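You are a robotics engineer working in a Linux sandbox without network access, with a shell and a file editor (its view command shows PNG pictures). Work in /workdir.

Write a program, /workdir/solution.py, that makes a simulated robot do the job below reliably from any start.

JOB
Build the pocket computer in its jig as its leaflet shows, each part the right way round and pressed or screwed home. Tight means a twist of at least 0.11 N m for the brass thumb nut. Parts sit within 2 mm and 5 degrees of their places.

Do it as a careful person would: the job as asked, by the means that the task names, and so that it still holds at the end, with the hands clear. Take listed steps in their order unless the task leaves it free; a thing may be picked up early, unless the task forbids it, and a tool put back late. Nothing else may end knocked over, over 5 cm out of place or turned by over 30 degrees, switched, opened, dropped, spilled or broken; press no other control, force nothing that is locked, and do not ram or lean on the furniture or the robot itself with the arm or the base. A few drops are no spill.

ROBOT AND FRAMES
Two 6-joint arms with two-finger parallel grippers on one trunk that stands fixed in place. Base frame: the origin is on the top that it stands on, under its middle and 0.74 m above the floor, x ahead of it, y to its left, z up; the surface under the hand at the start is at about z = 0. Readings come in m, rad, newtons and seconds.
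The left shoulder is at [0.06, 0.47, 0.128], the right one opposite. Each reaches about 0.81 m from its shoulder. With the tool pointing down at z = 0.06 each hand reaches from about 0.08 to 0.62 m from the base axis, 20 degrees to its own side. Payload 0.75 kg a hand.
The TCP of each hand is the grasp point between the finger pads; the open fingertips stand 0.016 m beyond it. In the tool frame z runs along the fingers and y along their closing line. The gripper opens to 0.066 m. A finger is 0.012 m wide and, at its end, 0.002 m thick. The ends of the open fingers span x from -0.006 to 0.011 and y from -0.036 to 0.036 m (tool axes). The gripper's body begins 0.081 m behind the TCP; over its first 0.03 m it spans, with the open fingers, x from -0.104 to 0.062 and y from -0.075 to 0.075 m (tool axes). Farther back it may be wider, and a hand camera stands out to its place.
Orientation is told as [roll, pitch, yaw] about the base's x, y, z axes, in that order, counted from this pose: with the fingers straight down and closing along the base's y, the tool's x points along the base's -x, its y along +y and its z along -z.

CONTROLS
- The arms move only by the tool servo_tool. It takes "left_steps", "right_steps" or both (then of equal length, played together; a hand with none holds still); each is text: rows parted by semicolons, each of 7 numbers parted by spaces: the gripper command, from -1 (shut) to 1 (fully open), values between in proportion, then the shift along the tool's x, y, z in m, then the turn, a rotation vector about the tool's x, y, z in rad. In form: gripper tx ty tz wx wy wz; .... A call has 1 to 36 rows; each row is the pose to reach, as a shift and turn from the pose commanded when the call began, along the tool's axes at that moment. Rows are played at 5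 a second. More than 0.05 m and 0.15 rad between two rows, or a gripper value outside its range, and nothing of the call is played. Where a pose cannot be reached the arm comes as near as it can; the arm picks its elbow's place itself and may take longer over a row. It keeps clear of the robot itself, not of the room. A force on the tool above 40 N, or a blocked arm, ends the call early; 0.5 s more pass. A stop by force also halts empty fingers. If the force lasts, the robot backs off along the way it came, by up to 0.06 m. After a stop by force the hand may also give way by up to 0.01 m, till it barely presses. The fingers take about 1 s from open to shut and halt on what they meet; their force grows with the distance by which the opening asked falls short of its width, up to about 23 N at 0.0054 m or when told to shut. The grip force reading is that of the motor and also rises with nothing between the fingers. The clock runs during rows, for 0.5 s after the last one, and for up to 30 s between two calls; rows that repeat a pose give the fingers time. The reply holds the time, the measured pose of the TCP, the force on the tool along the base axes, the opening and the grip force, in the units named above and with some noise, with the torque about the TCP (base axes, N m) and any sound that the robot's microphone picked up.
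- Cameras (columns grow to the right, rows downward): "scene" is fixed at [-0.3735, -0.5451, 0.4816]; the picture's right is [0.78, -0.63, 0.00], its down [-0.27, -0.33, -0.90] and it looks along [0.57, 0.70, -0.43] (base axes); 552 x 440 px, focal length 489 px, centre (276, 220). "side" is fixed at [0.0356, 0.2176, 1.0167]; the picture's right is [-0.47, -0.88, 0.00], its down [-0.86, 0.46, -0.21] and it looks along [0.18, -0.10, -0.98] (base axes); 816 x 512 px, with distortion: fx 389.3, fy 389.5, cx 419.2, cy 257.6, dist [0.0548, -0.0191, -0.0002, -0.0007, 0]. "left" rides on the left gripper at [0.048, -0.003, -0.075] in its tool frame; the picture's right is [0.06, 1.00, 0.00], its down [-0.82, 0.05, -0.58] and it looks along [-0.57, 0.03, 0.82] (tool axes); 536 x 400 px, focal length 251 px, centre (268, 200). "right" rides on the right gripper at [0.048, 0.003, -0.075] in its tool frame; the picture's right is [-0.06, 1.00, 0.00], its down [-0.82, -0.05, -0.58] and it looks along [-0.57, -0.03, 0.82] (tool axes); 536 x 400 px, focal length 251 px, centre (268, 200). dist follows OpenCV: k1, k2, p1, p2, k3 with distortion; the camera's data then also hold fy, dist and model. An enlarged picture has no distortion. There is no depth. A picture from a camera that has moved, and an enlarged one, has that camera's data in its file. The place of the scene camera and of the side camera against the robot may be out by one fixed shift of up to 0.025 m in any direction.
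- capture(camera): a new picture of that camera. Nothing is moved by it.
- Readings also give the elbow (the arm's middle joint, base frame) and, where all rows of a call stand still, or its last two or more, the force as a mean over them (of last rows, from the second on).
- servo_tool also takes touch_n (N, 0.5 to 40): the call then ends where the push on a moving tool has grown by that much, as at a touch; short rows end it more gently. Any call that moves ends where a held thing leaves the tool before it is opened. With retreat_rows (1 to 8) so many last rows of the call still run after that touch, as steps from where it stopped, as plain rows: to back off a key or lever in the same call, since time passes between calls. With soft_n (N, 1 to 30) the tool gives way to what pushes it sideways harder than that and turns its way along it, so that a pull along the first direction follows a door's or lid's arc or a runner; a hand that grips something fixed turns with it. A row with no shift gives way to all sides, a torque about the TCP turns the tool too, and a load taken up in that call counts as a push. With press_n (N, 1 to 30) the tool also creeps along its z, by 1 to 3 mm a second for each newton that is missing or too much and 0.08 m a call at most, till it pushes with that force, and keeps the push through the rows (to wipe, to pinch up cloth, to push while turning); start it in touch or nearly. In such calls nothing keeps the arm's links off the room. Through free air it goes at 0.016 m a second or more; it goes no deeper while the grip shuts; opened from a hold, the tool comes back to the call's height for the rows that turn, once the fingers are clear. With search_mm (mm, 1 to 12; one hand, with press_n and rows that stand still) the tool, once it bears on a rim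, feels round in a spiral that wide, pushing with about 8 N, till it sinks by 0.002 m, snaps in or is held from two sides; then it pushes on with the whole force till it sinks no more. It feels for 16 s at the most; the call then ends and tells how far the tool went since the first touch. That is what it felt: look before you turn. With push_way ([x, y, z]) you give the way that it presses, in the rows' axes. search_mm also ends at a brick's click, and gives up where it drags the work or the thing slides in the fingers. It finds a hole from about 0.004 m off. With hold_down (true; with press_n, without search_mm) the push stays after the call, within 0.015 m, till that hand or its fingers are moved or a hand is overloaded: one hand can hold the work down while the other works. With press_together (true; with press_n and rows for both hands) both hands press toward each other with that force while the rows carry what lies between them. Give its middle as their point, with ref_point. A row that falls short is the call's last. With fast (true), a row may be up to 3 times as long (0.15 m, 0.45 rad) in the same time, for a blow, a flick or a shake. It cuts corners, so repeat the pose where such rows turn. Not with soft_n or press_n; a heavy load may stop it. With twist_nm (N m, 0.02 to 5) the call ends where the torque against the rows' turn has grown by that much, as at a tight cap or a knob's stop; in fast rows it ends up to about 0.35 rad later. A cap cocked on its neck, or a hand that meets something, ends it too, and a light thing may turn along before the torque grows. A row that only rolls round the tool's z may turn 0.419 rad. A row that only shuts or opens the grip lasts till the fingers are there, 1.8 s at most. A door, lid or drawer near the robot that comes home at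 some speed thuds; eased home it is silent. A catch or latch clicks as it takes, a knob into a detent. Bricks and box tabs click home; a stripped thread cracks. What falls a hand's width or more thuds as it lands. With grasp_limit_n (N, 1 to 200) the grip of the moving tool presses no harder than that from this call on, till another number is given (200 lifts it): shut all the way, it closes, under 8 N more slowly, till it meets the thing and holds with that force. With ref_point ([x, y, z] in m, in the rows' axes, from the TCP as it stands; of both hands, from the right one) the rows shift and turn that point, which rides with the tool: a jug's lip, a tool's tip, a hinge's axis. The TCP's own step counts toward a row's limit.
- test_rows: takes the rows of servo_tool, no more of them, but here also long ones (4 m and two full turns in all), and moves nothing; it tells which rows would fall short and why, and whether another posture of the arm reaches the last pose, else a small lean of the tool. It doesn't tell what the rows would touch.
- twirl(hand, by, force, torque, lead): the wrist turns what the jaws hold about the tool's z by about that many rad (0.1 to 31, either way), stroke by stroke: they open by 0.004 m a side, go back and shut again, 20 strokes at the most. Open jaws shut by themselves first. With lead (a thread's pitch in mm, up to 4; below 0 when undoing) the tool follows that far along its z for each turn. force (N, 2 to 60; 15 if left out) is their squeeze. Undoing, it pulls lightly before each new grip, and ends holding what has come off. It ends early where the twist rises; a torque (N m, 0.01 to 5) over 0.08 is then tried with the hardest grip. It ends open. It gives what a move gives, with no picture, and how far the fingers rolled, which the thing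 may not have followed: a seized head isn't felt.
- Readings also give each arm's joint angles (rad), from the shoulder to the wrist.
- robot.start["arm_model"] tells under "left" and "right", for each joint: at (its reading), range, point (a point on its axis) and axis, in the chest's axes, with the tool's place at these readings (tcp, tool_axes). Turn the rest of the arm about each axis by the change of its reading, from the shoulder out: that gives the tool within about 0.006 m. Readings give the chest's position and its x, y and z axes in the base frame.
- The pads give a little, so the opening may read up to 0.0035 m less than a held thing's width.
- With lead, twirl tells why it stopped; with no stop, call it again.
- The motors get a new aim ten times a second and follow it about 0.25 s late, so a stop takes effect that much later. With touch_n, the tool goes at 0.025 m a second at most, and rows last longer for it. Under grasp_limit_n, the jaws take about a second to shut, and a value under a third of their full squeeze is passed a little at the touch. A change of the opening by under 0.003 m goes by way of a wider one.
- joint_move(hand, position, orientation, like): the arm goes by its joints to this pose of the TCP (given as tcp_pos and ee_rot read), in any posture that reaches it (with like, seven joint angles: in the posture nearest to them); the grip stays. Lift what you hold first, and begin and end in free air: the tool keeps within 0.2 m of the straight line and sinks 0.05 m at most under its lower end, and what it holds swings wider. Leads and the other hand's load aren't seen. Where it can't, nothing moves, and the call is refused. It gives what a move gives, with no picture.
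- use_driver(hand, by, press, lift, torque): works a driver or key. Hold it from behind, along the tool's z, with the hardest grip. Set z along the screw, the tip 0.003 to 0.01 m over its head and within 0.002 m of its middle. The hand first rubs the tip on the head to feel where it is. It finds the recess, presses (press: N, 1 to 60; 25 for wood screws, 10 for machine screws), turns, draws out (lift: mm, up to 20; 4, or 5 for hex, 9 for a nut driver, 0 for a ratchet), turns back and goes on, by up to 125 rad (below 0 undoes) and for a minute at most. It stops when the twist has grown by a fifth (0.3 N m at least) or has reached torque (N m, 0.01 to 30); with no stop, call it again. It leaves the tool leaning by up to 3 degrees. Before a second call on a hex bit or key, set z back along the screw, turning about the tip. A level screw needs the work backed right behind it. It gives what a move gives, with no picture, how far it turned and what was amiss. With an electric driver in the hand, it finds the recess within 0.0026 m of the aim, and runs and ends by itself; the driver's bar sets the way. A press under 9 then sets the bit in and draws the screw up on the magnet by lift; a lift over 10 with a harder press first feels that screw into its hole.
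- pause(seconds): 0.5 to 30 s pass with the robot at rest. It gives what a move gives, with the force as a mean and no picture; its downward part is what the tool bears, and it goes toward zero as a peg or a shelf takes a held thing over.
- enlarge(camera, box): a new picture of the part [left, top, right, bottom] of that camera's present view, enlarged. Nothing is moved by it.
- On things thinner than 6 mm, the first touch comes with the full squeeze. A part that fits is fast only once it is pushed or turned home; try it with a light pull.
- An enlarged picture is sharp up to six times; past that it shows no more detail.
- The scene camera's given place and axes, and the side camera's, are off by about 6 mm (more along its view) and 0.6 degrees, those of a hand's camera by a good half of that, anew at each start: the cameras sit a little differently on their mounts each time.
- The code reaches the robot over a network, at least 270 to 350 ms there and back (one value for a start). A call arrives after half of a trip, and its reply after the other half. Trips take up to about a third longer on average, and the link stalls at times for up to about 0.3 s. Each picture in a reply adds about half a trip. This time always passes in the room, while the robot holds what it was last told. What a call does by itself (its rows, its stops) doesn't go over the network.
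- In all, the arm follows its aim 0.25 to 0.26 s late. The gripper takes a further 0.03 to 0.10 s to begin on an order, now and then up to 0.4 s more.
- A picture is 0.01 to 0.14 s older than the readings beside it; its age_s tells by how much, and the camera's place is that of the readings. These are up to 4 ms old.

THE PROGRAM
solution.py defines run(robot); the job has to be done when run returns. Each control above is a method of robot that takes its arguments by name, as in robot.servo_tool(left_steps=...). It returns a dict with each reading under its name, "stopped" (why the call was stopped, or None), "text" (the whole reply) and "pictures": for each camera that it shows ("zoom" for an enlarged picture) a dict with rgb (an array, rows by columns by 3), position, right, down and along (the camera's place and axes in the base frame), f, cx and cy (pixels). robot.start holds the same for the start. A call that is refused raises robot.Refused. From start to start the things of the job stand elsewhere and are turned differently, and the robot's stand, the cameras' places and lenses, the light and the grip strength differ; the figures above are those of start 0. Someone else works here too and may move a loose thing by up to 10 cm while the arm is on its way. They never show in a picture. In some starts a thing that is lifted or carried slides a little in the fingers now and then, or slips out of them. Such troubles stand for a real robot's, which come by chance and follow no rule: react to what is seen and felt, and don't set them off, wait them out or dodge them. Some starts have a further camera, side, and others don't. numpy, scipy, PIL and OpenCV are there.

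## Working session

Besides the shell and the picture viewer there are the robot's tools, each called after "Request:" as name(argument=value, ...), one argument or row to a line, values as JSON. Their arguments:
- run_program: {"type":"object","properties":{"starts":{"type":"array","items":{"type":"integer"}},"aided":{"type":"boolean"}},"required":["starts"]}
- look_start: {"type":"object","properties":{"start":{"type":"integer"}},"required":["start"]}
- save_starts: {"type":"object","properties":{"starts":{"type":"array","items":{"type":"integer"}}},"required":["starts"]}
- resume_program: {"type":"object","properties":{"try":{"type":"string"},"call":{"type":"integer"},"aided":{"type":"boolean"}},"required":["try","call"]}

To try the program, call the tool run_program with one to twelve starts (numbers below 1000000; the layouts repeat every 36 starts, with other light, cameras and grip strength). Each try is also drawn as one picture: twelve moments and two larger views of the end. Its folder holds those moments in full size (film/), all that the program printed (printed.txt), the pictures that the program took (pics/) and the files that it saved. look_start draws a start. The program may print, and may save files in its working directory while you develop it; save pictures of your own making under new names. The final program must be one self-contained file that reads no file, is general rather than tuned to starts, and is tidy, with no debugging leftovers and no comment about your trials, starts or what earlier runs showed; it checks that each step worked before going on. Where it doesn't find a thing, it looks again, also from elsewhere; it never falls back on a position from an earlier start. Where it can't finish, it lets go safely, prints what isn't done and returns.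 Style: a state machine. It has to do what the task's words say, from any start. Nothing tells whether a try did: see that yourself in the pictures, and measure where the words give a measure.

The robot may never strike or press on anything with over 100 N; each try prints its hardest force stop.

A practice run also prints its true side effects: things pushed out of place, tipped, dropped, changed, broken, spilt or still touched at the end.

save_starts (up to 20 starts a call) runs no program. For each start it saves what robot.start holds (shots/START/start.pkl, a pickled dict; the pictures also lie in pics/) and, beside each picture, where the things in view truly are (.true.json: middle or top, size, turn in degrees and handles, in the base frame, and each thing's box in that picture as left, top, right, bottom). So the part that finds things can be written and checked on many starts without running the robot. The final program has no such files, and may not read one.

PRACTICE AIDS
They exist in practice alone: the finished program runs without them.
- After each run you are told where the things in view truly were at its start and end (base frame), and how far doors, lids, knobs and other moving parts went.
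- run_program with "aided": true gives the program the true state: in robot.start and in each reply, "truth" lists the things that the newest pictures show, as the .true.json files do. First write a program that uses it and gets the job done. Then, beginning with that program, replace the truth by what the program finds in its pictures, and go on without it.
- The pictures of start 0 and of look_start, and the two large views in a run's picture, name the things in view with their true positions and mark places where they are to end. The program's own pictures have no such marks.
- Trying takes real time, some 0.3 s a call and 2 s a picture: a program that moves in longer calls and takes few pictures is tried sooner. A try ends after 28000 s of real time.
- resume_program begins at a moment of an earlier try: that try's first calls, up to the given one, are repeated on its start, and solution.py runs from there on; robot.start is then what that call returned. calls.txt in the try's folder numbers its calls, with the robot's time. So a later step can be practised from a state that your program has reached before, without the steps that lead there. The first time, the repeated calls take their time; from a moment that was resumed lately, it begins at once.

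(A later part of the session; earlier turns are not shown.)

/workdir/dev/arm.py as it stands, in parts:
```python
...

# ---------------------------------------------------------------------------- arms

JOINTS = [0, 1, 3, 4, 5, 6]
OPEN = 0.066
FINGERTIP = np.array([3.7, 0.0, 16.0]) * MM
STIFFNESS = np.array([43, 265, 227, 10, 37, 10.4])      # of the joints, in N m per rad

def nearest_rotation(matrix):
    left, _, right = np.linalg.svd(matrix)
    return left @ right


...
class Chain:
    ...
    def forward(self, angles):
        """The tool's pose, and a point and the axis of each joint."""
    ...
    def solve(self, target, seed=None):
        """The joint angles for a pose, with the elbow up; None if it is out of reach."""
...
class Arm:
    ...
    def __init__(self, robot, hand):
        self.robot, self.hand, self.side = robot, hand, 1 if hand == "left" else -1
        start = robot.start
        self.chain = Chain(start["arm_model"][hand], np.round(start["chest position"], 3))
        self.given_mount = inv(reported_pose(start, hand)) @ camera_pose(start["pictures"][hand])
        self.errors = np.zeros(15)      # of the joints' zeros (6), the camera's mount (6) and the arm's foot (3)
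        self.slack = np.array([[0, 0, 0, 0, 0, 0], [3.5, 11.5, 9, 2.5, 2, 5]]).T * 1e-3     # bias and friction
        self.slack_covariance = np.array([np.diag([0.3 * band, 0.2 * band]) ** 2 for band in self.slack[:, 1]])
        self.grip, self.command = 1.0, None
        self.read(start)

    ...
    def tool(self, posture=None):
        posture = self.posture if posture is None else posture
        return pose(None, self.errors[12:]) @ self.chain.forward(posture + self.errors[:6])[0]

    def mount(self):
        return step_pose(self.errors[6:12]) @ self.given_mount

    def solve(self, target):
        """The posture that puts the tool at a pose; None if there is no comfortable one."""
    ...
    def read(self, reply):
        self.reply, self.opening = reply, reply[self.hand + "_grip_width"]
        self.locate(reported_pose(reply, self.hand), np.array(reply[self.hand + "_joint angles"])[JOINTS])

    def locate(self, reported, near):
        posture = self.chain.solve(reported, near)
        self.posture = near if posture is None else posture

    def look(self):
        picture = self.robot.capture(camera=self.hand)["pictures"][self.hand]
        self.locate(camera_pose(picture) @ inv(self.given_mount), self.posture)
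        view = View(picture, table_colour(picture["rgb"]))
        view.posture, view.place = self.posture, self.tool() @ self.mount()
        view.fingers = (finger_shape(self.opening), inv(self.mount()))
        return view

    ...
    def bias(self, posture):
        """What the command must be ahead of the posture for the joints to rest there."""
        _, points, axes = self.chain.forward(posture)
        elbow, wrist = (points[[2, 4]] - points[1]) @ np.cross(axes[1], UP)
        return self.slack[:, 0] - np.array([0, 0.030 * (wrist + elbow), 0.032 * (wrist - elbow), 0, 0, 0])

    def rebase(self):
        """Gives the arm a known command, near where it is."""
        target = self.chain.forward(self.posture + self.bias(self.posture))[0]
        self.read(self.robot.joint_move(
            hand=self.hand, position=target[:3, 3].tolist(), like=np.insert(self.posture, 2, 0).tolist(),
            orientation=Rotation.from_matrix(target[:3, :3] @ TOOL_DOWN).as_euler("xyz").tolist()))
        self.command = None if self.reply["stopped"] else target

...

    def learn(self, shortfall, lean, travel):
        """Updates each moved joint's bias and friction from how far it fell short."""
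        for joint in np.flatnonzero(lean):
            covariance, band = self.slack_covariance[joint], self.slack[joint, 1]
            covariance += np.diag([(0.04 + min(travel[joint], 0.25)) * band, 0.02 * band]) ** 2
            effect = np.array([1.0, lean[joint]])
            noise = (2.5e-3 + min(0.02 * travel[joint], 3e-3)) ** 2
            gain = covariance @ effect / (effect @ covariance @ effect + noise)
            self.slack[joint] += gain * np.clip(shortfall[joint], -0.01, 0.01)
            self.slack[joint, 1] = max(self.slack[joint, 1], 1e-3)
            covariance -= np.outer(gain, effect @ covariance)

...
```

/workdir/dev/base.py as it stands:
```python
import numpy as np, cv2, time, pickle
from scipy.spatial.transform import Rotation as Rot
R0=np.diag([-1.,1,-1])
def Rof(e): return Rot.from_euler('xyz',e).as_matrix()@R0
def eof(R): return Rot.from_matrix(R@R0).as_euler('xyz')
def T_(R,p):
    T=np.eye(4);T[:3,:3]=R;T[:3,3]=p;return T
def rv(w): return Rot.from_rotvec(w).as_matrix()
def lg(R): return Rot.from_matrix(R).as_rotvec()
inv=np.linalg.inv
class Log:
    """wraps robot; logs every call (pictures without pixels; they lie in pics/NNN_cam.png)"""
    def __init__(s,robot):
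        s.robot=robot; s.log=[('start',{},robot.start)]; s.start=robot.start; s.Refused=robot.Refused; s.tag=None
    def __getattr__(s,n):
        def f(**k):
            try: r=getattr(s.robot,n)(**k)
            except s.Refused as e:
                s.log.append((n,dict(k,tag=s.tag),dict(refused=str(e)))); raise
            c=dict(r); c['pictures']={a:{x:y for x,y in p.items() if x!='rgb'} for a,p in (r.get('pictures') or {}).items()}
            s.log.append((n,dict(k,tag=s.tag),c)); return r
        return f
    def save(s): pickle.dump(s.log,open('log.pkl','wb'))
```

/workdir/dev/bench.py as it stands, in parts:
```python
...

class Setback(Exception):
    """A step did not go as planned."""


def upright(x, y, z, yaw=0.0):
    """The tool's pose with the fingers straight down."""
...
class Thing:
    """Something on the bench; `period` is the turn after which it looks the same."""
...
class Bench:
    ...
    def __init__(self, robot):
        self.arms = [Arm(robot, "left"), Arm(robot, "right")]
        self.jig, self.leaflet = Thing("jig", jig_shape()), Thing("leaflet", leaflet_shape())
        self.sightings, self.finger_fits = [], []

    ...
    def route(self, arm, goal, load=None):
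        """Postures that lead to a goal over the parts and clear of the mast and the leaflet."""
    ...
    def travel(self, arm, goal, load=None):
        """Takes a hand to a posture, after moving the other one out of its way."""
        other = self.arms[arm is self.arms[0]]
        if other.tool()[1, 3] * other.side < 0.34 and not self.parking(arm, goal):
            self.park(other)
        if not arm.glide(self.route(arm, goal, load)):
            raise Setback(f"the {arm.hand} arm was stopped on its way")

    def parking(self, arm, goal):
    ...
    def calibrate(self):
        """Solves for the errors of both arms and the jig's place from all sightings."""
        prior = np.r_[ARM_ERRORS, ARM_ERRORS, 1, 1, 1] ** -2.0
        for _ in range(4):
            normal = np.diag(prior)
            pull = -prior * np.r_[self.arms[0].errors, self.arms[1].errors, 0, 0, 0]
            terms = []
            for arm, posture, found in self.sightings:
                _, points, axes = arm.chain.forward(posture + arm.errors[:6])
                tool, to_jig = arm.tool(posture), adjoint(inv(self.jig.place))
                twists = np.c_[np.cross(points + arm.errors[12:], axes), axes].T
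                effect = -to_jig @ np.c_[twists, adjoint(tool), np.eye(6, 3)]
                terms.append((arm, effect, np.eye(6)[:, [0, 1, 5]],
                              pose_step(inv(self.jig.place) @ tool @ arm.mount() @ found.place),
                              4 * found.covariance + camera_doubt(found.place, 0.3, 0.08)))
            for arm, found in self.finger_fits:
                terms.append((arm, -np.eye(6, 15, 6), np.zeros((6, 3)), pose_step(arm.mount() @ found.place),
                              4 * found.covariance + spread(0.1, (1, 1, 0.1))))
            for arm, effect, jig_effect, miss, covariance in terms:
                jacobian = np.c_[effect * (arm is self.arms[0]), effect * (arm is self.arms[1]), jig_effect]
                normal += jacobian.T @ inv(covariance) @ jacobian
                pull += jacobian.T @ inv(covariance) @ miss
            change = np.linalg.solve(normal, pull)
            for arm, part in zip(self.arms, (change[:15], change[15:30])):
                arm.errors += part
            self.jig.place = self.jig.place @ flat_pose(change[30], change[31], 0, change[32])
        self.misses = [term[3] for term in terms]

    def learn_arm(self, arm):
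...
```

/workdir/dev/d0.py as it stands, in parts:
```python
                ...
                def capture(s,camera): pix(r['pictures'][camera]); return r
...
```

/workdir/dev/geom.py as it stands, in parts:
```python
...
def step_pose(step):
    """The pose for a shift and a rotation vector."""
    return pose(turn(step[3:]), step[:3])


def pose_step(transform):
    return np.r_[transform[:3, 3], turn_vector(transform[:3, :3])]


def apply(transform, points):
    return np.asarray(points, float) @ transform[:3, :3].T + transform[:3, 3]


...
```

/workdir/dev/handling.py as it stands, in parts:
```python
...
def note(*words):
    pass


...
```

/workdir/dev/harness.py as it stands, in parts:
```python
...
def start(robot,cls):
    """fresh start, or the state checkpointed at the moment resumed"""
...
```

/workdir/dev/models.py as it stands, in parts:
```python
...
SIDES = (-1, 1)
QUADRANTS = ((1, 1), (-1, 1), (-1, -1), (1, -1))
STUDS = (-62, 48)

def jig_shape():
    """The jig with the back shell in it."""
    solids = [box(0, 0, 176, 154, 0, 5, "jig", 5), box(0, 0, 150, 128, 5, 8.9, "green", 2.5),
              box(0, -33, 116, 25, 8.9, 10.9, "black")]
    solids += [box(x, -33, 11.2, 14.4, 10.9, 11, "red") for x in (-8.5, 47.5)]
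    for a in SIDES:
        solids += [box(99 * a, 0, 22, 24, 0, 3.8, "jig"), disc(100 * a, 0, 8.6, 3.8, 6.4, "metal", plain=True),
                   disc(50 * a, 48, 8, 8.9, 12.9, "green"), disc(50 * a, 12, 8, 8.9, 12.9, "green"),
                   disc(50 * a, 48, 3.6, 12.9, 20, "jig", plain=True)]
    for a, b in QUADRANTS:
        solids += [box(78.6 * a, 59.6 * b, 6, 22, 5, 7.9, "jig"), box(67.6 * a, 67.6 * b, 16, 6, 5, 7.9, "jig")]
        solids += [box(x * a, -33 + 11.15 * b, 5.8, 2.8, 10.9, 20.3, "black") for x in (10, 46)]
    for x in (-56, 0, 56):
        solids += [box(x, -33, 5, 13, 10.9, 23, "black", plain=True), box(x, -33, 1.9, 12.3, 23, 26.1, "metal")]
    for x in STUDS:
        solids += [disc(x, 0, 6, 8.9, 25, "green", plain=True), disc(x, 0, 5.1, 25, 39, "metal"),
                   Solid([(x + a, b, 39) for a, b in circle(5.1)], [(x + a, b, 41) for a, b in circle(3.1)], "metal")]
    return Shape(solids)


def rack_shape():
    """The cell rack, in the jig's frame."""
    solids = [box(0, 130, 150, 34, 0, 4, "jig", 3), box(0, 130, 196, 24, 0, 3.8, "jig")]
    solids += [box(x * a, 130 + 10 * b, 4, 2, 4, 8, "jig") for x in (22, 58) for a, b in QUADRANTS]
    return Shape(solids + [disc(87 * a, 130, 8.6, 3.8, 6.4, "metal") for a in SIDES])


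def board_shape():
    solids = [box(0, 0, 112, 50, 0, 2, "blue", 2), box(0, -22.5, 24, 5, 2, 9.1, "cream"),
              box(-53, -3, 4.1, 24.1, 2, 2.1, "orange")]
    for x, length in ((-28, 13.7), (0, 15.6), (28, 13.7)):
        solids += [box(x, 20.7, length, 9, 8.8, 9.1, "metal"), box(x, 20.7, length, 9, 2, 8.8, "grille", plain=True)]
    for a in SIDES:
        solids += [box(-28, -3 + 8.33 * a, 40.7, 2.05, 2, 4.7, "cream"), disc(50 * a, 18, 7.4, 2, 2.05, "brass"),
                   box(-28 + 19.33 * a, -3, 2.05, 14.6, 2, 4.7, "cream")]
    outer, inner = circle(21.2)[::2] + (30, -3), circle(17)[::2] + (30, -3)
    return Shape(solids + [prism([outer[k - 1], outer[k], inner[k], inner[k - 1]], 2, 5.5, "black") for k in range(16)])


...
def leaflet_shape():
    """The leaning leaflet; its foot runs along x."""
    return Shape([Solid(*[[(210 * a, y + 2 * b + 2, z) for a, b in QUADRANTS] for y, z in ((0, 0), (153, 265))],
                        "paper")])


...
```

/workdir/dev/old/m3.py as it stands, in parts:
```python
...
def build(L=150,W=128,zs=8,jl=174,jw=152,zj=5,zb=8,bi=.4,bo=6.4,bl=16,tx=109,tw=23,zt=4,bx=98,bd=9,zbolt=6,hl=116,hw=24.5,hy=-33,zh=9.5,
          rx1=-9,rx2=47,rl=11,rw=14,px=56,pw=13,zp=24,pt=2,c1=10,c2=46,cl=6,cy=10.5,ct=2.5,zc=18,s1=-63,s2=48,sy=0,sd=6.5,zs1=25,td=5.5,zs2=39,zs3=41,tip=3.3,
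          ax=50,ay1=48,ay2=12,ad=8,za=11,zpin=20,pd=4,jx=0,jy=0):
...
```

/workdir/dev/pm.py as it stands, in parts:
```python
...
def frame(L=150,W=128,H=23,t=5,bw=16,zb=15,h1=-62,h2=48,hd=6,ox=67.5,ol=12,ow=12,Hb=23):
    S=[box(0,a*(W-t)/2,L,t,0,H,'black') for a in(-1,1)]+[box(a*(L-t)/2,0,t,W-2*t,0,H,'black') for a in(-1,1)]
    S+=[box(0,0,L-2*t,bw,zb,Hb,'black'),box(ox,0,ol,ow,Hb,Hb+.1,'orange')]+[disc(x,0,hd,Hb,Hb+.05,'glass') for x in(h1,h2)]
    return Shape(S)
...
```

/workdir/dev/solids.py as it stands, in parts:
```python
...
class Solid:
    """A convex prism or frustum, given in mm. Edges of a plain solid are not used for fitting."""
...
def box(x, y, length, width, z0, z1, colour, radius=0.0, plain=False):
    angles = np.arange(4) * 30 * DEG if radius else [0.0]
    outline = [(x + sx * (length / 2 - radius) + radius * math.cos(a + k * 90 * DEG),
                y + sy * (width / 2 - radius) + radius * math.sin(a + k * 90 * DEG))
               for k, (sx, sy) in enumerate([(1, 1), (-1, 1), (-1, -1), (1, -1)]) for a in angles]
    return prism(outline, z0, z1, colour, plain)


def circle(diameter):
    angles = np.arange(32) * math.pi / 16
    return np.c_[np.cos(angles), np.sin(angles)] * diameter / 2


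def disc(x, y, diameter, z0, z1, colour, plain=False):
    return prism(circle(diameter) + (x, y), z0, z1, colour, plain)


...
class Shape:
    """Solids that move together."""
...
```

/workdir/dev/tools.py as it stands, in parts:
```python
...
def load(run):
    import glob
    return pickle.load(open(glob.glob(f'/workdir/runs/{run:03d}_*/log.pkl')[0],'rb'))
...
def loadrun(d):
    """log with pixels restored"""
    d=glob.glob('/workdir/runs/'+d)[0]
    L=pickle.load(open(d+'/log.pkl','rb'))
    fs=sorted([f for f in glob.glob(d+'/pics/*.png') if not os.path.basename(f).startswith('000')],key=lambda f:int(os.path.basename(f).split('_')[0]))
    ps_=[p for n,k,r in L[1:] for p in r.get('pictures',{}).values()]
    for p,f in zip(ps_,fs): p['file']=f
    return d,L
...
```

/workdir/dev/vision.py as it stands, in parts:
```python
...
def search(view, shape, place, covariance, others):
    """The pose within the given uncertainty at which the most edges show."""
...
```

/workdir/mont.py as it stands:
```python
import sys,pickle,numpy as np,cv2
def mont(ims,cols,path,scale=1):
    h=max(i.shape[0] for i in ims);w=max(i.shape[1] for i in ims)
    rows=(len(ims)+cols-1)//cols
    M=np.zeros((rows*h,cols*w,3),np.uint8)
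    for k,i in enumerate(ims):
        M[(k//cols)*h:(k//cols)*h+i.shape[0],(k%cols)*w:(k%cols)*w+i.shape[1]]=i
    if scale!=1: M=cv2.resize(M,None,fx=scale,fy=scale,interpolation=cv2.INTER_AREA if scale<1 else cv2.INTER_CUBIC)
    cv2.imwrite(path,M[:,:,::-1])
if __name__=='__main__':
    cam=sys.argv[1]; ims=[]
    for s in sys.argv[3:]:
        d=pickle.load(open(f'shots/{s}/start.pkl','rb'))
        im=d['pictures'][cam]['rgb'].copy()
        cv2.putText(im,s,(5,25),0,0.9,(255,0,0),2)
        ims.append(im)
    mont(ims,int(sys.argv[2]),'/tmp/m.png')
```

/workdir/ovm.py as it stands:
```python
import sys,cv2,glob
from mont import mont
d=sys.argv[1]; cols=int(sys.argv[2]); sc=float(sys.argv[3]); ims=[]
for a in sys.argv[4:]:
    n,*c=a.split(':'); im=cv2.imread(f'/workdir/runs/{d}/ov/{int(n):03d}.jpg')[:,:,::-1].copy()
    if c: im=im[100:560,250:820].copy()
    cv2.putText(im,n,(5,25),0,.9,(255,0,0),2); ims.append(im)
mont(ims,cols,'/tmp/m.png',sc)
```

```bash
cd /workdir && python3 - <<'E'
import re,glob,numpy as np
for f in sorted(glob.glob('runs/01[0-3]*/out.txt')):
    prev=None
    for l in open(f):
        w=l.split()
        if len(w)>1 and w[1]=='closed': prev='closed'
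        if len(w)>1 and w[1]=='held':
            v=np.array(re.findall(r'\[([^\]]*)\]',l)[1].split(),float); s=float(re.search(r'\[s([\d.]+)',l).group(1))
            if prev=='closed' or abs(v[:3]).max()>1.3 or s<.5: print(f[5:16],'FIRST' if prev else '     ',' '.join(l.split())[:110])
            prev=None
E
python3 ovm.py 013_start13 4 0.42 3 42 48 49 67 68
```

```text
010_start1/ FIRST #67 held main board 0.76 [s0.83 n454 l0.70 v0.80 f1.0] [ 1.65 -0.31 -0.04 0.1 -0.32 0.04] o007
010_start1/       #81 held main board 0.59 [s0.50 n487 l0.70 v0.79 f1.0] [ 0.31 -0.89 1.61 -0.49 1.02 0.55] o020
010_start1/ FIRST #98 held processor module 0.60 [s0.85 n122 l0.66 v0.99 f0.0] [-0.07 -0.23 -0.33 0.01 0.14 -0.58] o028
010_start1/       #114 held processor module 0.58 [s0.44 n144 l0.76 v1.00 f1.0] [ 1.74 0.4 0.78 -1.77 -1.4 -0.57] o043
010_start1/ FIRST #127 held copper heat sink 0.48 [s0.65 n243 l0.35 v1.00 f1.0] [-0.53 0.12 0.12 -0.22 0.96 -0.05] o049
010_start1/       #141 held copper heat sink 0.28 [s0.14 n217 l0.56 v0.47 f1.0] [ 0.05 0.26 -0.05 -0.21 0.05 -0.01] o062
010_start1/ FIRST #154 held round speaker 0.78 [s0.65 n68 l0.93 v1.00 f1.0] [ 0.22 -0.13 -0.33 -0.26 -0.14 -0. ] o068
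010_start1/       #168 held round speaker 0.34 [s0.13 n70 l0.87 v1.00 f1.0] [ 0.08 0.11 0.15 -0.55 0.83 0. ] o081
010_start1/ FIRST #186 held lithium cell 0.73 [s0.89 n91 l0.59 v1.00 f1.0] [-0.28 0.26 -0.08 -0.08 -0.02 0.17] o089
010_start1/       #209 held lithium cell 0.26 [s0.20 n96 l0.33 v1.00 f1.0] [-0.27 0.29 -1.36 1.45 0.62 -0.04] o110
010_start13 FIRST #67 held main board 0.84 [s0.95 n501 l0.74 v0.86 f1.0] [-0.04 0.04 -0.09 0.15 -0.01 0.32] o007
010_start13       #69 held main board 0.61 [s0.53 n456 l0.71 v0.83 f1.0] [-1.07 0.3 -2.01 0.98 1.79 0.23] o008
010_start13       #71 held main board 0.81 [s0.95 n454 l0.69 v0.86 f1.0] [ 1.27 -0.34 -2.71 -0.73 -1.53 -0.27] o010
010_start13       #81 held main board 0.12 [s0.19 n215 l0.34 v0.15 f0.0] [-0.14 -0.73 -0.04 0.11 -0.1 0.71] o020
010_start13 FIRST #96 held processor module 0.48 [s0.71 n118 l0.51 v0.99 f0.0] [ 0.02 -0.05 0.01 -0.15 0.25 0.01] o027
010_start13       #112 held processor module 0.43 [s0.31 n124 l0.60 v1.00 f1.0] [-0.05 0.04 0.12 -0.63 0.04 0.13] o042
010_start13 FIRST #125 held copper heat sink 0.82 [s0.87 n233 l0.77 v1.00 f1.0] [-0.3 -1.05 -0.24 0.14 0.14 0.13] o048
010_start13       #127 held copper heat sink 0.44 [s0.48 n233 l0.40 v1.00 f1.0] [ 0.04 -0.08 0.18 -0.22 -0.22 -0.02] o049
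010_start13       #143 held copper heat sink 0.31 [s0.13 n197 l0.75 v0.67 f1.0] [0.13 0. 0.04 0. 0.07 0.05] o065
010_start13 FIRST #156 held round speaker 0.91 [s0.85 n62 l0.98 v0.99 f1.0] [-0.1 -0.14 -2.66 -0.31 -0.02 0. ] o071
010_start13       #178 held round speaker 0.54 [s0.33 n57 l0.88 v0.99 f1.0] [-0.04 0.18 0.94 -1.87 2.16 -1.01] o092
010_start13 FIRST #195 held lithium cell 0.76 [s0.79 n96 l0.73 v1.00 f1.0] [ 0.56 0.1 -0.11 -0.03 -0.18 -0.05] o100
010_start13       #205 held lithium cell 0.68 [s0.73 n94 l0.64 v1.00 f1.0] [ 0.03 2.56 0.58 16.7 -0.34 0.14] o109
010_start13       #207 held lithium cell 0.14 [s0.03 n64 l0.62 v0.99 f1.0] [ 0.33 0.69 -0.05 3.6 0.18 0. ] o111
012_start13 FIRST #67 held main board 0.83 [s0.96 n496 l0.72 v0.86 f1.0] [ 0.46 -0.35 -0.11 0.09 -0.28 -0.03] o007
012_start13 FIRST #111 held processor module 0.49 [s0.71 n122 l0.52 v0.99 f0.0] [-0.25 -0.16 -0.06 -0.12 0.25 -0.11] o032
012_start13 FIRST #149 held copper heat sink 0.80 [s0.85 n247 l0.75 v1.00 f1.0] [-0.15 0.86 -0.17 0.59 0.52 0.13] o053
012_start13       #151 held copper heat sink 0.43 [s0.46 n233 l0.40 v1.00 f1.0] [-0.01 -0.06 0.28 -0.09 -0.28 0.03] o054
012_start13 FIRST #190 held round speaker 0.91 [s0.85 n66 l0.97 v1.00 f1.0] [-0.36 0.16 -0.29 -0.11 0.17 0. ] o076
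012_start13 FIRST #228 held lithium cell 0.78 [s0.84 n94 l0.73 v1.00 f1.0] [ 0.93 -0.06 -0.14 0. -0.25 -0.05] o095
012_start13 FIRST #271 held lithium cell 0.69 [s0.80 n94 l0.61 v1.00 f1.0] [-0.09 0.97 -0.3 -0.2 0.42 0.51] o115
012_start13       #285 held lithium cell 0.69 [s0.88 n103 l0.54 v1.00 f1.0] [-0.22 2.06 0.49 12.51 0.49 0.1 ] o128
012_start13       #296 held lithium cell 0.37 [s0.35 n62 l0.39 v0.93 f1.0] [-0.57 -0.2 0.4 -0.94 0.57 0.81] o132
012_start13       #299 held lithium cell 0.41 [s0.41 n76 l0.40 v0.96 f1.0] [-0.9 1.25 0.6 7.73 1.18 0.47] o134
012_start13 FIRST #317 held middle frame 0.88 [s0.95 n512 l0.81 v0.32 f1.0] [-0.2 -0.2 -0.02 -0. 0.02 0.01] o141
012_start13 FIRST #364 held brass thumb nut 0.57 [s0.77 n47 l0.43 v0.98 f1.0] [ 0.15 1.15 -0.04 -0.41 -0.03 -0. ] o161
012_start13 FIRST #401 held brass thumb nut 0.59 [s0.82 n44 l0.42 v0.96 f1.0] [-0.47 -1. -0.06 -0.04 0.11 -0. ] o183
012_start13 FIRST #445 held screen unit 0.78 [s0.89 n380 l0.69 v0.58 f1.0] [ 0.49 -0.88 -0.16 0.21 -0.18 0.02] o212
012_start13 FIRST #494 held keyboard unit 0.86 [s0.89 n1017 l0.84 v0.52 f1.0] [ 0.07 -0.28 -0.07 -0.15 -0.09 -0.04] o240
012_start2/ FIRST #72 held main board 0.78 [s0.92 n517 l0.66 v0.91 f1.0] [ 0.78 -0.12 -0.21 0.03 -0.18 0.13] o008
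012_start2/ FIRST #115 held processor module 0.61 [s0.79 n117 l0.72 v0.99 f0.0] [-1.02 -0.12 -0.06 -0.31 -0.06 0.05] o033
012_start2/ FIRST #151 held copper heat sink 0.67 [s0.77 n231 l0.58 v1.00 f1.0] [-0.02 -0.63 -0.16 0.24 -0.12 0.3 ] o050
012_start2/ FIRST #189 held round speaker 0.91 [s0.83 n66 l0.99 v1.00 f1.0] [ 0.08 -0.15 -0.16 -0.18 -0.12 -0. ] o070
012_start2/ FIRST #226 held lithium cell 0.73 [s0.83 n90 l0.64 v1.00 f1.0] [ 0.87 -0.28 0.06 0.08 -0.24 -0.06] o088
012_start2/       #252 held lithium cell 0.10 [s0.03 n70 l0.34 v0.82 f1.0] [ 0.24 -5.5 -3.78 -0.12 -0.08 -0.06] o105
012_start2/       #255 held lithium cell 0.54 [s0.61 n70 l0.48 v0.98 f1.0] [-0.31 -1.47 1.19 -6.49 -1.66 -0.15] o107
012_start2/ FIRST #274 held lithium cell 0.70 [s0.79 n89 l0.62 v1.00 f1.0] [ 0.09 1.06 -0.16 -0.29 0.21 -0.23] o114
012_start2/       #286 held lithium cell 0.61 [s0.71 n90 l0.52 v1.00 f1.0] [-0.02 2.06 0.5 13.37 0.17 -0.02] o125
012_start2/       #296 held lithium cell 0.42 [s0.37 n67 l0.47 v0.98 f1.0] [-0.89 4.48 1.71 29.01 1.54 0.06] o131
012_start2/       #299 held lithium cell 0.18 [s0.07 n68 l0.45 v0.98 f1.0] [-0.28 1.07 -0.59 3.68 0.16 0.15] o133
012_start2/ FIRST #317 held middle frame 0.90 [s0.92 n494 l0.89 v0.35 f1.0] [-0.19 -0.24 0.03 0. 0.12 -0.07] o140
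013_start1/ FIRST #66 held middle frame 0.76 [s0.91 n479 l0.90 v0.21 f1.0] [-0.06 -0.16 -0.11 -0.04 0.08 -0.15] o006
013_start1/ FIRST #104 held brass thumb nut 0.58 [s0.75 n44 l0.45 v0.96 f1.0] [ 0.48 0.1 -0.2 0.04 0.03 0. ] o025
013_start13 FIRST #83 held middle frame 0.94 [s0.97 n507 l0.91 v0.34 f1.0] [-0.04 -1.3 0.03 -0.01 -0.05 -0.12] o012
013_start13 FIRST #124 held brass thumb nut 0.53 [s0.68 n47 l0.41 v0.98 f1.0] [ 0.4 -0.37 -0.36 0.14 -0.73 0. ] o031
013_start13 FIRST #228 held brass thumb nut 0.55 [s0.68 n47 l0.44 v0.97 f1.0] [-0.4 -0.08 -0.12 0.28 -0.05 0. ] o058
013_start13       #232 held brass thumb nut 0.66 [s1.00 n42 l0.44 v0.98 f1.0] [-0.44 -0.04 1.36 -0.59 -1.02 -0. ] o061
013_start13 FIRST #331 held screen unit 0.80 [s0.88 n408 l0.72 v0.54 f1.0] [ 0.49 0.78 -0.34 0.19 -0.01 0.02] o083
013_start13 FIRST #379 held keyboard unit 0.86 [s0.89 n1015 l0.84 v0.53 f1.0] [ 0.31 -0.28 -0.04 -0.12 -0.12 -0.04] o106
013_start13       #411 held keyboard unit 0.55 [s0.39 n987 l0.77 v0.78 f1.0] [-0.18 -0.56 1.03 -0.57 -2.04 -0.01] o125
```

View /tmp/m.png

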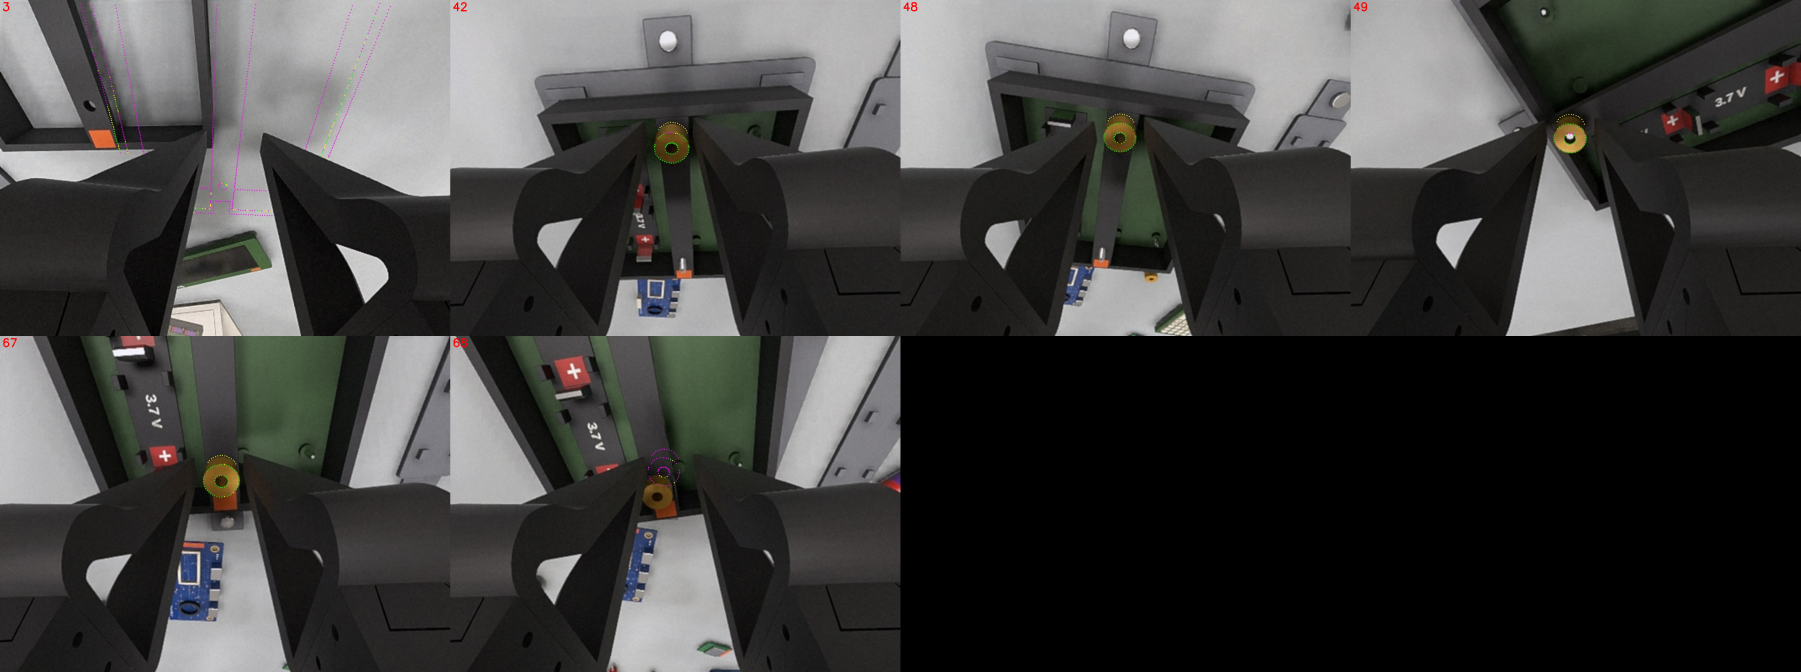

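```bash
cd /workdir && cat > dev/g1.py <<'E'
import sys,pickle; sys.path.insert(0,'/workdir/dev')
from harness import *
from tools import loadrun,pix
d,L=loadrun('013_start13')
for ck,idx,pi in ((137,(141,142,143,150,151,152,159,160,161,168,169,170,177,178,179,186,187,188,195,196),7),(238,(238,239,240,242,243,244,245),8)):
    n,B=pickle.load(open(f'{d}/ck/{ck}.pkl','rb')); a=B.m.arm; p=B.parts[pi]
    for i in idx:
        r=L[i][2]
        if 'right_tcp_pos' not in r: continue
        a.read(r); t=a.tool(); seat=B.jig_now@p.seat
        print(i,'seat in tool',apply(inv(t),seat[:3,3]+(0,0,.008))[:2]/MM,'tip h %.1f'%((apply(t,FINGERTIP)[2]-seat[2,3])/MM),'tilt',t[:2,2]/DEG,'w %.1f'%(a.opening/MM),'j5 %.2f'%a.posture[5])
E
python3 dev/g1.py
```

```text
141 seat in tool [3.28 3.19] tip h 0.6 tilt [-0.26  0.92] w 22.6 j5 -2.60
142 seat in tool [0.64 2.23] tip h 10.4 tilt [0.06 0.98] w 22.6 j5 -2.60
143 seat in tool [-2.54  0.66] tip h 12.9 tilt [0.54 1.22] w 14.3 j5 -2.60
150 seat in tool [-3.64  1.12] tip h 12.0 tilt [0.46 1.14] w 22.6 j5 -2.60
151 seat in tool [-0.52  1.05] tip h 11.3 tilt [-0.23  0.72] w 22.6 j5 -2.60
152 seat in tool [0.48 0.47] tip h 11.0 tilt [-0.25  0.47] w 14.3 j5 -2.60
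159 seat in tool [0.1  1.42] tip h 8.2 tilt [-0.39  0.45] w 22.6 j5 -2.60
160 seat in tool [0.34 0.34] tip h 10.4 tilt [-0.29  0.15] w 22.6 j5 -2.60
161 seat in tool [-1.43  1.13] tip h 10.2 tilt [-0.14  0.59] w 14.3 j5 -2.60
168 seat in tool [0.12 1.52] tip h 8.3 tilt [-0.02  0.37] w 23.2 j5 -2.60
169 seat in tool [1.01 0.3 ] tip h 8.4 tilt [-0.02  0.01] w 23.2 j5 -2.60
170 seat in tool [0.97 0.3 ] tip h 8.4 tilt [0.07 0.08] w 14.6 j5 -2.60
177 seat in tool [-2.19  0.94] tip h 11.0 tilt [0.42 0.74] w 22.6 j5 -2.60
178 seat in tool [-0.58  0.18] tip h 8.7 tilt [0.31 0.42] w 22.6 j5 -2.60
179 seat in tool [0.84 0.44] tip h 8.7 tilt [0.08 0.08] w 14.3 j5 -2.60
186 seat in tool [-0.6   0.37] tip h 11.3 tilt [0.   0.25] w 23.6 j5 -2.60
187 seat in tool [0.25 0.19] tip h 12.0 tilt [-0.1   0.02] w 23.6 j5 -2.60
188 seat in tool [-1.41  0.51] tip h 11.7 tilt [0.09 0.33] w 14.3 j5 -2.60
195 seat in tool [0.08 0.35] tip h 8.1 tilt [-0.14  0.16] w 23.2 j5 -2.00
196 seat in tool [0.1  0.78] tip h 7.3 tilt [-0.04  0.29] w 13.0 j5 -2.00
239 seat in tool [ 1.31 -0.33] tip h 5.0 tilt [1.37 3.66] w 13.0 j5 2.72
240 seat in tool [1.62 0.71] tip h 1.3 tilt [1.09 3.65] w 22.9 j5 2.72
242 seat in tool [22.17  6.43] tip h -3.6 tilt [-0.88  1.74] w 23.2 j5 -2.59
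243 seat in tool [13.89 10.8 ] tip h 7.9 tilt [-0.94  0.15] w 22.9 j5 -2.59
244 seat in tool [13.53  4.46] tip h 7.8 tilt [-1.11 -0.75] w 0.0 j5 -2.58
245 seat in tool [12.91 -2.95] tip h 10.7 tilt [-0.18  1.08] w 0.0 j5 -1.31
```

```bash
cd /workdir
python3 - <<'E'
s=open('dev/models.py').read()
a=s.index('def jig_shape'); b=s.index('def board_shape')
s=s[:a]+'''def jig_shape():
    solids = [box(0, 0, 176, 154, 0, 5, "jig", 5)]
    for a in SIDES:
        solids += [box(99 * a, 0, 22, 24, 0, 3.8, "jig"), disc(100 * a, 0, 8.6, 3.8, 6.4, "metal", plain=True)]
    for a, b in QUADRANTS:
        solids += [box(78.6 * a, 59.6 * b, 6, 22, 5, 7.9, "jig"), box(67.6 * a, 67.6 * b, 16, 6, 5, 7.9, "jig")]
    return Shape(solids)


def rack_shape():
    """The cell rack, in the jig's frame."""
    solids = [box(0, 130, 150, 34, 0, 4, "jig", 3), box(0, 130, 196, 24, 0, 3.8, "jig")]
    solids += [box(x * a, 130 + 10 * b, 4, 2, 4, 8, "jig") for x in (22, 58) for a, b in QUADRANTS]
    return Shape(solids + [disc(87 * a, 130, 8.6, 3.8, 6.4, "metal") for a in SIDES])


def shell_shape():
    """The back shell as it lies in the jig."""
    solids = [box(0, 0, 150, 128, 5, 8.9, "green", 2.5), box(0, -33, 116, 25, 8.9, 10.9, "black")]
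    solids += [box(x, -33, 11.2, 14.4, 10.9, 11, "red") for x in (-8.5, 47.5)]
    for a in SIDES:
        solids += [disc(50 * a, 48, 8, 8.9, 12.9, "green"), disc(50 * a, 12, 8, 8.9, 12.9, "green"),
                   disc(50 * a, 48, 3.6, 12.9, 20, "jig", plain=True)]
    for a, b in QUADRANTS:
        solids += [box(x * a, -33 + 11.15 * b, 5.8, 2.8, 10.9, 20.3, "black") for x in (10, 46)]
    for x in (-56, 0, 56):
        solids += [box(x, -33, 5, 13, 10.9, 23, "black", plain=True), box(x, -33, 1.9, 12.3, 23, 26.1, "metal")]
    for x in STUDS:
        solids += [disc(x, 0, 6, 8.9, 25, "green", plain=True), disc(x, 0, 5.1, 25, 39, "metal"),
                   Solid([(x + a, b, 39) for a, b in circle(5.1)], [(x + a, b, 41) for a, b in circle(3.1)], "metal")]
    return Shape(solids)


'''+s[b:]
open('dev/models.py','w').write(s)

s=open('dev/bench.py').read()
s=s.replace('''        self.jig, self.leaflet = Thing("jig", jig_shape()), Thing("leaflet", leaflet_shape())''','''        self.jig = Thing("jig", Shape(jig_shape().solids + shell_shape().solids))
        self.leaflet = Thing("leaflet", leaflet_shape())''')
s=s.replace('''        self.misses = [term[3] for term in terms]
''','')
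s=s.replace('''class Setback(Exception):
    """A step did not go as planned."""


''','')
s=s.replace('''        if not arm.glide(self.route(arm, goal, load)):
            raise Setback(f"the {arm.hand} arm was stopped on its way")
''','''        arm.glide(self.route(arm, goal, load))
''')
s=s.replace('''        other = self.arms[arm is self.arms[0]]
''','''        if goal is None:
            raise Setback(f"a place is out of the {arm.hand} arm's reach")
        other = self.arms[arm is self.arms[0]]
''')
open('dev/bench.py','w').write(s)

s=open('dev/arm.py').read()
s=s.replace('''def nearest_rotation''','''class Setback(Exception):
    """A step did not go as planned."""


def nearest_rotation''',1)
s=s.replace('''        self.grip, self.command = 1.0, None
''','''        self.grip, self.command, self.clicks = 1.0, None, 0
''')
s=s.replace('''        self.reply, self.opening = reply, reply[self.hand + "_grip_width"]
''','''        self.reply = reply  # dev
        self.listen(reply)
        self.opening, self.twist = reply[self.hand + "_grip_width"], reply[self.hand + "_moment"][2]
''')
s=s.replace('''    def locate(self, reported, near):''','''    def listen(self, reply):
        """Counts the catches that are heard to snap shut and to pop open."""
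        sounds = str(reply.get("heard"))
        self.clicks += sounds.count("snap") - sounds.count("pop")
        note("HEARD", sounds) if "heard" in reply else None  # dev

    def locate(self, reported, near):''')
s=s.replace('''        picture = self.robot.capture(camera=self.hand)["pictures"][self.hand]
''','''        reply = self.robot.capture(camera=self.hand)
        self.listen(reply)
        picture = reply["pictures"][self.hand]
''')
s=s.replace('''    def mount(self):''','''    def tip(self):
        return apply(self.tool(), FINGERTIP)

    def mount(self):''')
a=s.index('    def rebase'); b=s.index('    def learn(')
s=s[:a]+'''    def order(self, control, **arguments):
        """Calls one of the robot's controls, which must run to its end."""
        try:
            reply = control(**arguments)
        except self.robot.Refused as refusal:
            self.command = None
            raise Setback(f"a move of the {self.hand} arm was refused: {refusal}") from refusal
        self.read(reply)
        if reply["stopped"]:
            self.command = None
            raise Setback(reply["stopped"])

    def commanded(self):
        """The pose that the arm is told to hold; where that is unknown, it is given one near where it is."""
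        if self.command is None:
            target = self.chain.forward(self.posture + self.bias(self.posture))[0]
            self.order(self.robot.joint_move, hand=self.hand, position=target[:3, 3].tolist(),
                       orientation=Rotation.from_matrix(target[:3, :3] @ TOOL_DOWN).as_euler("xyz").tolist(),
                       like=np.insert(self.posture, 2, 0).tolist())
            self.command = target
        return self.command

    def send(self, steps, **options):
        """Plays rows that are given from the present command on."""
        rows = ";".join(" ".join(f"{value:.6f}" for value in (self.grip, *step)) for step in steps)
        self.order(self.robot.servo_tool, **{self.hand + "_steps": rows}, **options)
        if self.command is not None:
            self.command = self.command @ step_pose(steps[-1])

    def play(self, commands):
        """Plays commands that are given as joint angles."""
        for first in range(0, len(commands), 36):
            back = inv(self.commanded())
            self.send([pose_step(back @ self.chain.forward(command)[0]) for command in commands[first:first + 36]])

    def ask_opening(self, width):
        self.grip = float(np.clip(2 * width / OPEN - 1, -1, 1))

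    def set_opening(self, width, **options):
        self.ask_opening(width)
        self.send(np.zeros((2, 6)), **options)

    def squeeze(self, force=200):
        self.set_opening(0, grasp_limit_n=force)

    def glide(self, waypoints, pace=1.0):
        """Moves through postures, leading each joint by its friction, and leaves the joints free of strain."""
        self.commanded()
        corners = [self.posture] + list(waypoints)
        path = np.vstack([np.linspace(a, b, 8, endpoint=False) for a, b in zip(corners, corners[1:])] + corners[-1:])
        tools = [self.chain.forward(posture)[0] for posture in path]
        steps = np.array([pose_step(inv(a) @ b) for a, b in zip(tools, tools[1:])])
        effort = np.r_[0, np.cumsum(np.maximum(norm(steps[:, :3], axis=1) / 0.04, norm(steps[:, 3:], axis=1) / 0.13))]
        speeds = [1.0]
        while sum(speeds) * pace < effort[-1]:
            count = len(speeds) + 1
            speeds = [min(1.0, 0.4 * (k + 1), 0.2 * 2.0 ** min(count - 1 - k, 3)) for k in range(count)]
        marks = np.r_[0, np.cumsum(speeds)] / sum(speeds) * effort[-1]
        postures = np.array([np.interp(marks, effort, column) for column in path.T]).T
        commands, lean = [], np.zeros(6)
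        for before, posture in zip(postures, postures[1:]):
            lean = np.where(abs(posture - before) > 1e-5, np.sign(posture - before), lean)
            commands.append(posture + self.bias(posture) + lean * self.slack[:, 1])
        self.play(commands + [commands[-1]] * 2 + [postures[-1] + self.bias(postures[-1])])
        self.learn(postures[-1] - self.posture, lean, abs(postures[-1] - postures[0]))

    def push(self, posture, force):
        """Bears down with a force from a posture. Where the work gives way, the shoulder alone follows it."""
        tool, points, axes = self.chain.forward(posture + self.errors[:6])
        torque = -force * np.cross(axes, apply(tool, FINGERTIP) - points)[:, 2]
        lean = np.sign(posture - self.posture) * (abs(posture - self.posture) > 1e-3)
        lean[1] = np.sign(force)
        self.play([posture + self.bias(posture) + lean * self.slack[:, 1] + torque / STIFFNESS] * 3)

    def relax(self):
        self.push(self.posture, 0)

    def roll(self, angle, step=0.35):
        """Turns the wrist alone, to a reading."""
        change = angle - self.chain.solve(self.commanded(), self.posture)[5]
        count = 1 + int(abs(change) / step)
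        self.send([(0, 0, 0, 0, 0, change * min(row / count, 1)) for row in range(1, count + 3)])

'''+s[b:]
s=s.replace('''# ---------------------------------------------------------------------------- arms
''','''def note(*words): pass  # dev

# ---------------------------------------------------------------------------- arms
''')
open('dev/arm.py','w').write(s)
E
python3 - <<'E'
import pickle,numpy as np
d=pickle.load(open('/workdir/shots/1/start.pkl','rb'))
for h in ('left','right'):
    m=d['arm_model'][h]; print(np.array(m['axis'])[6], np.array(m['tool_axes'])[2], np.cross(np.array(m['tcp'])-m['point'][6],m['axis'][6]))
E
```

```text
[ 0.0113 -0.0208  0.9997] [-0.0105  0.0208 -0.9997] [ 2.3400e-05 -1.7377e-04 -3.8800e-06]
[-0.0124 -0.0154 -0.9998] [-0.0116 -0.0154 -0.9998] [-6.174e-05  7.698e-05 -4.200e-07]
```

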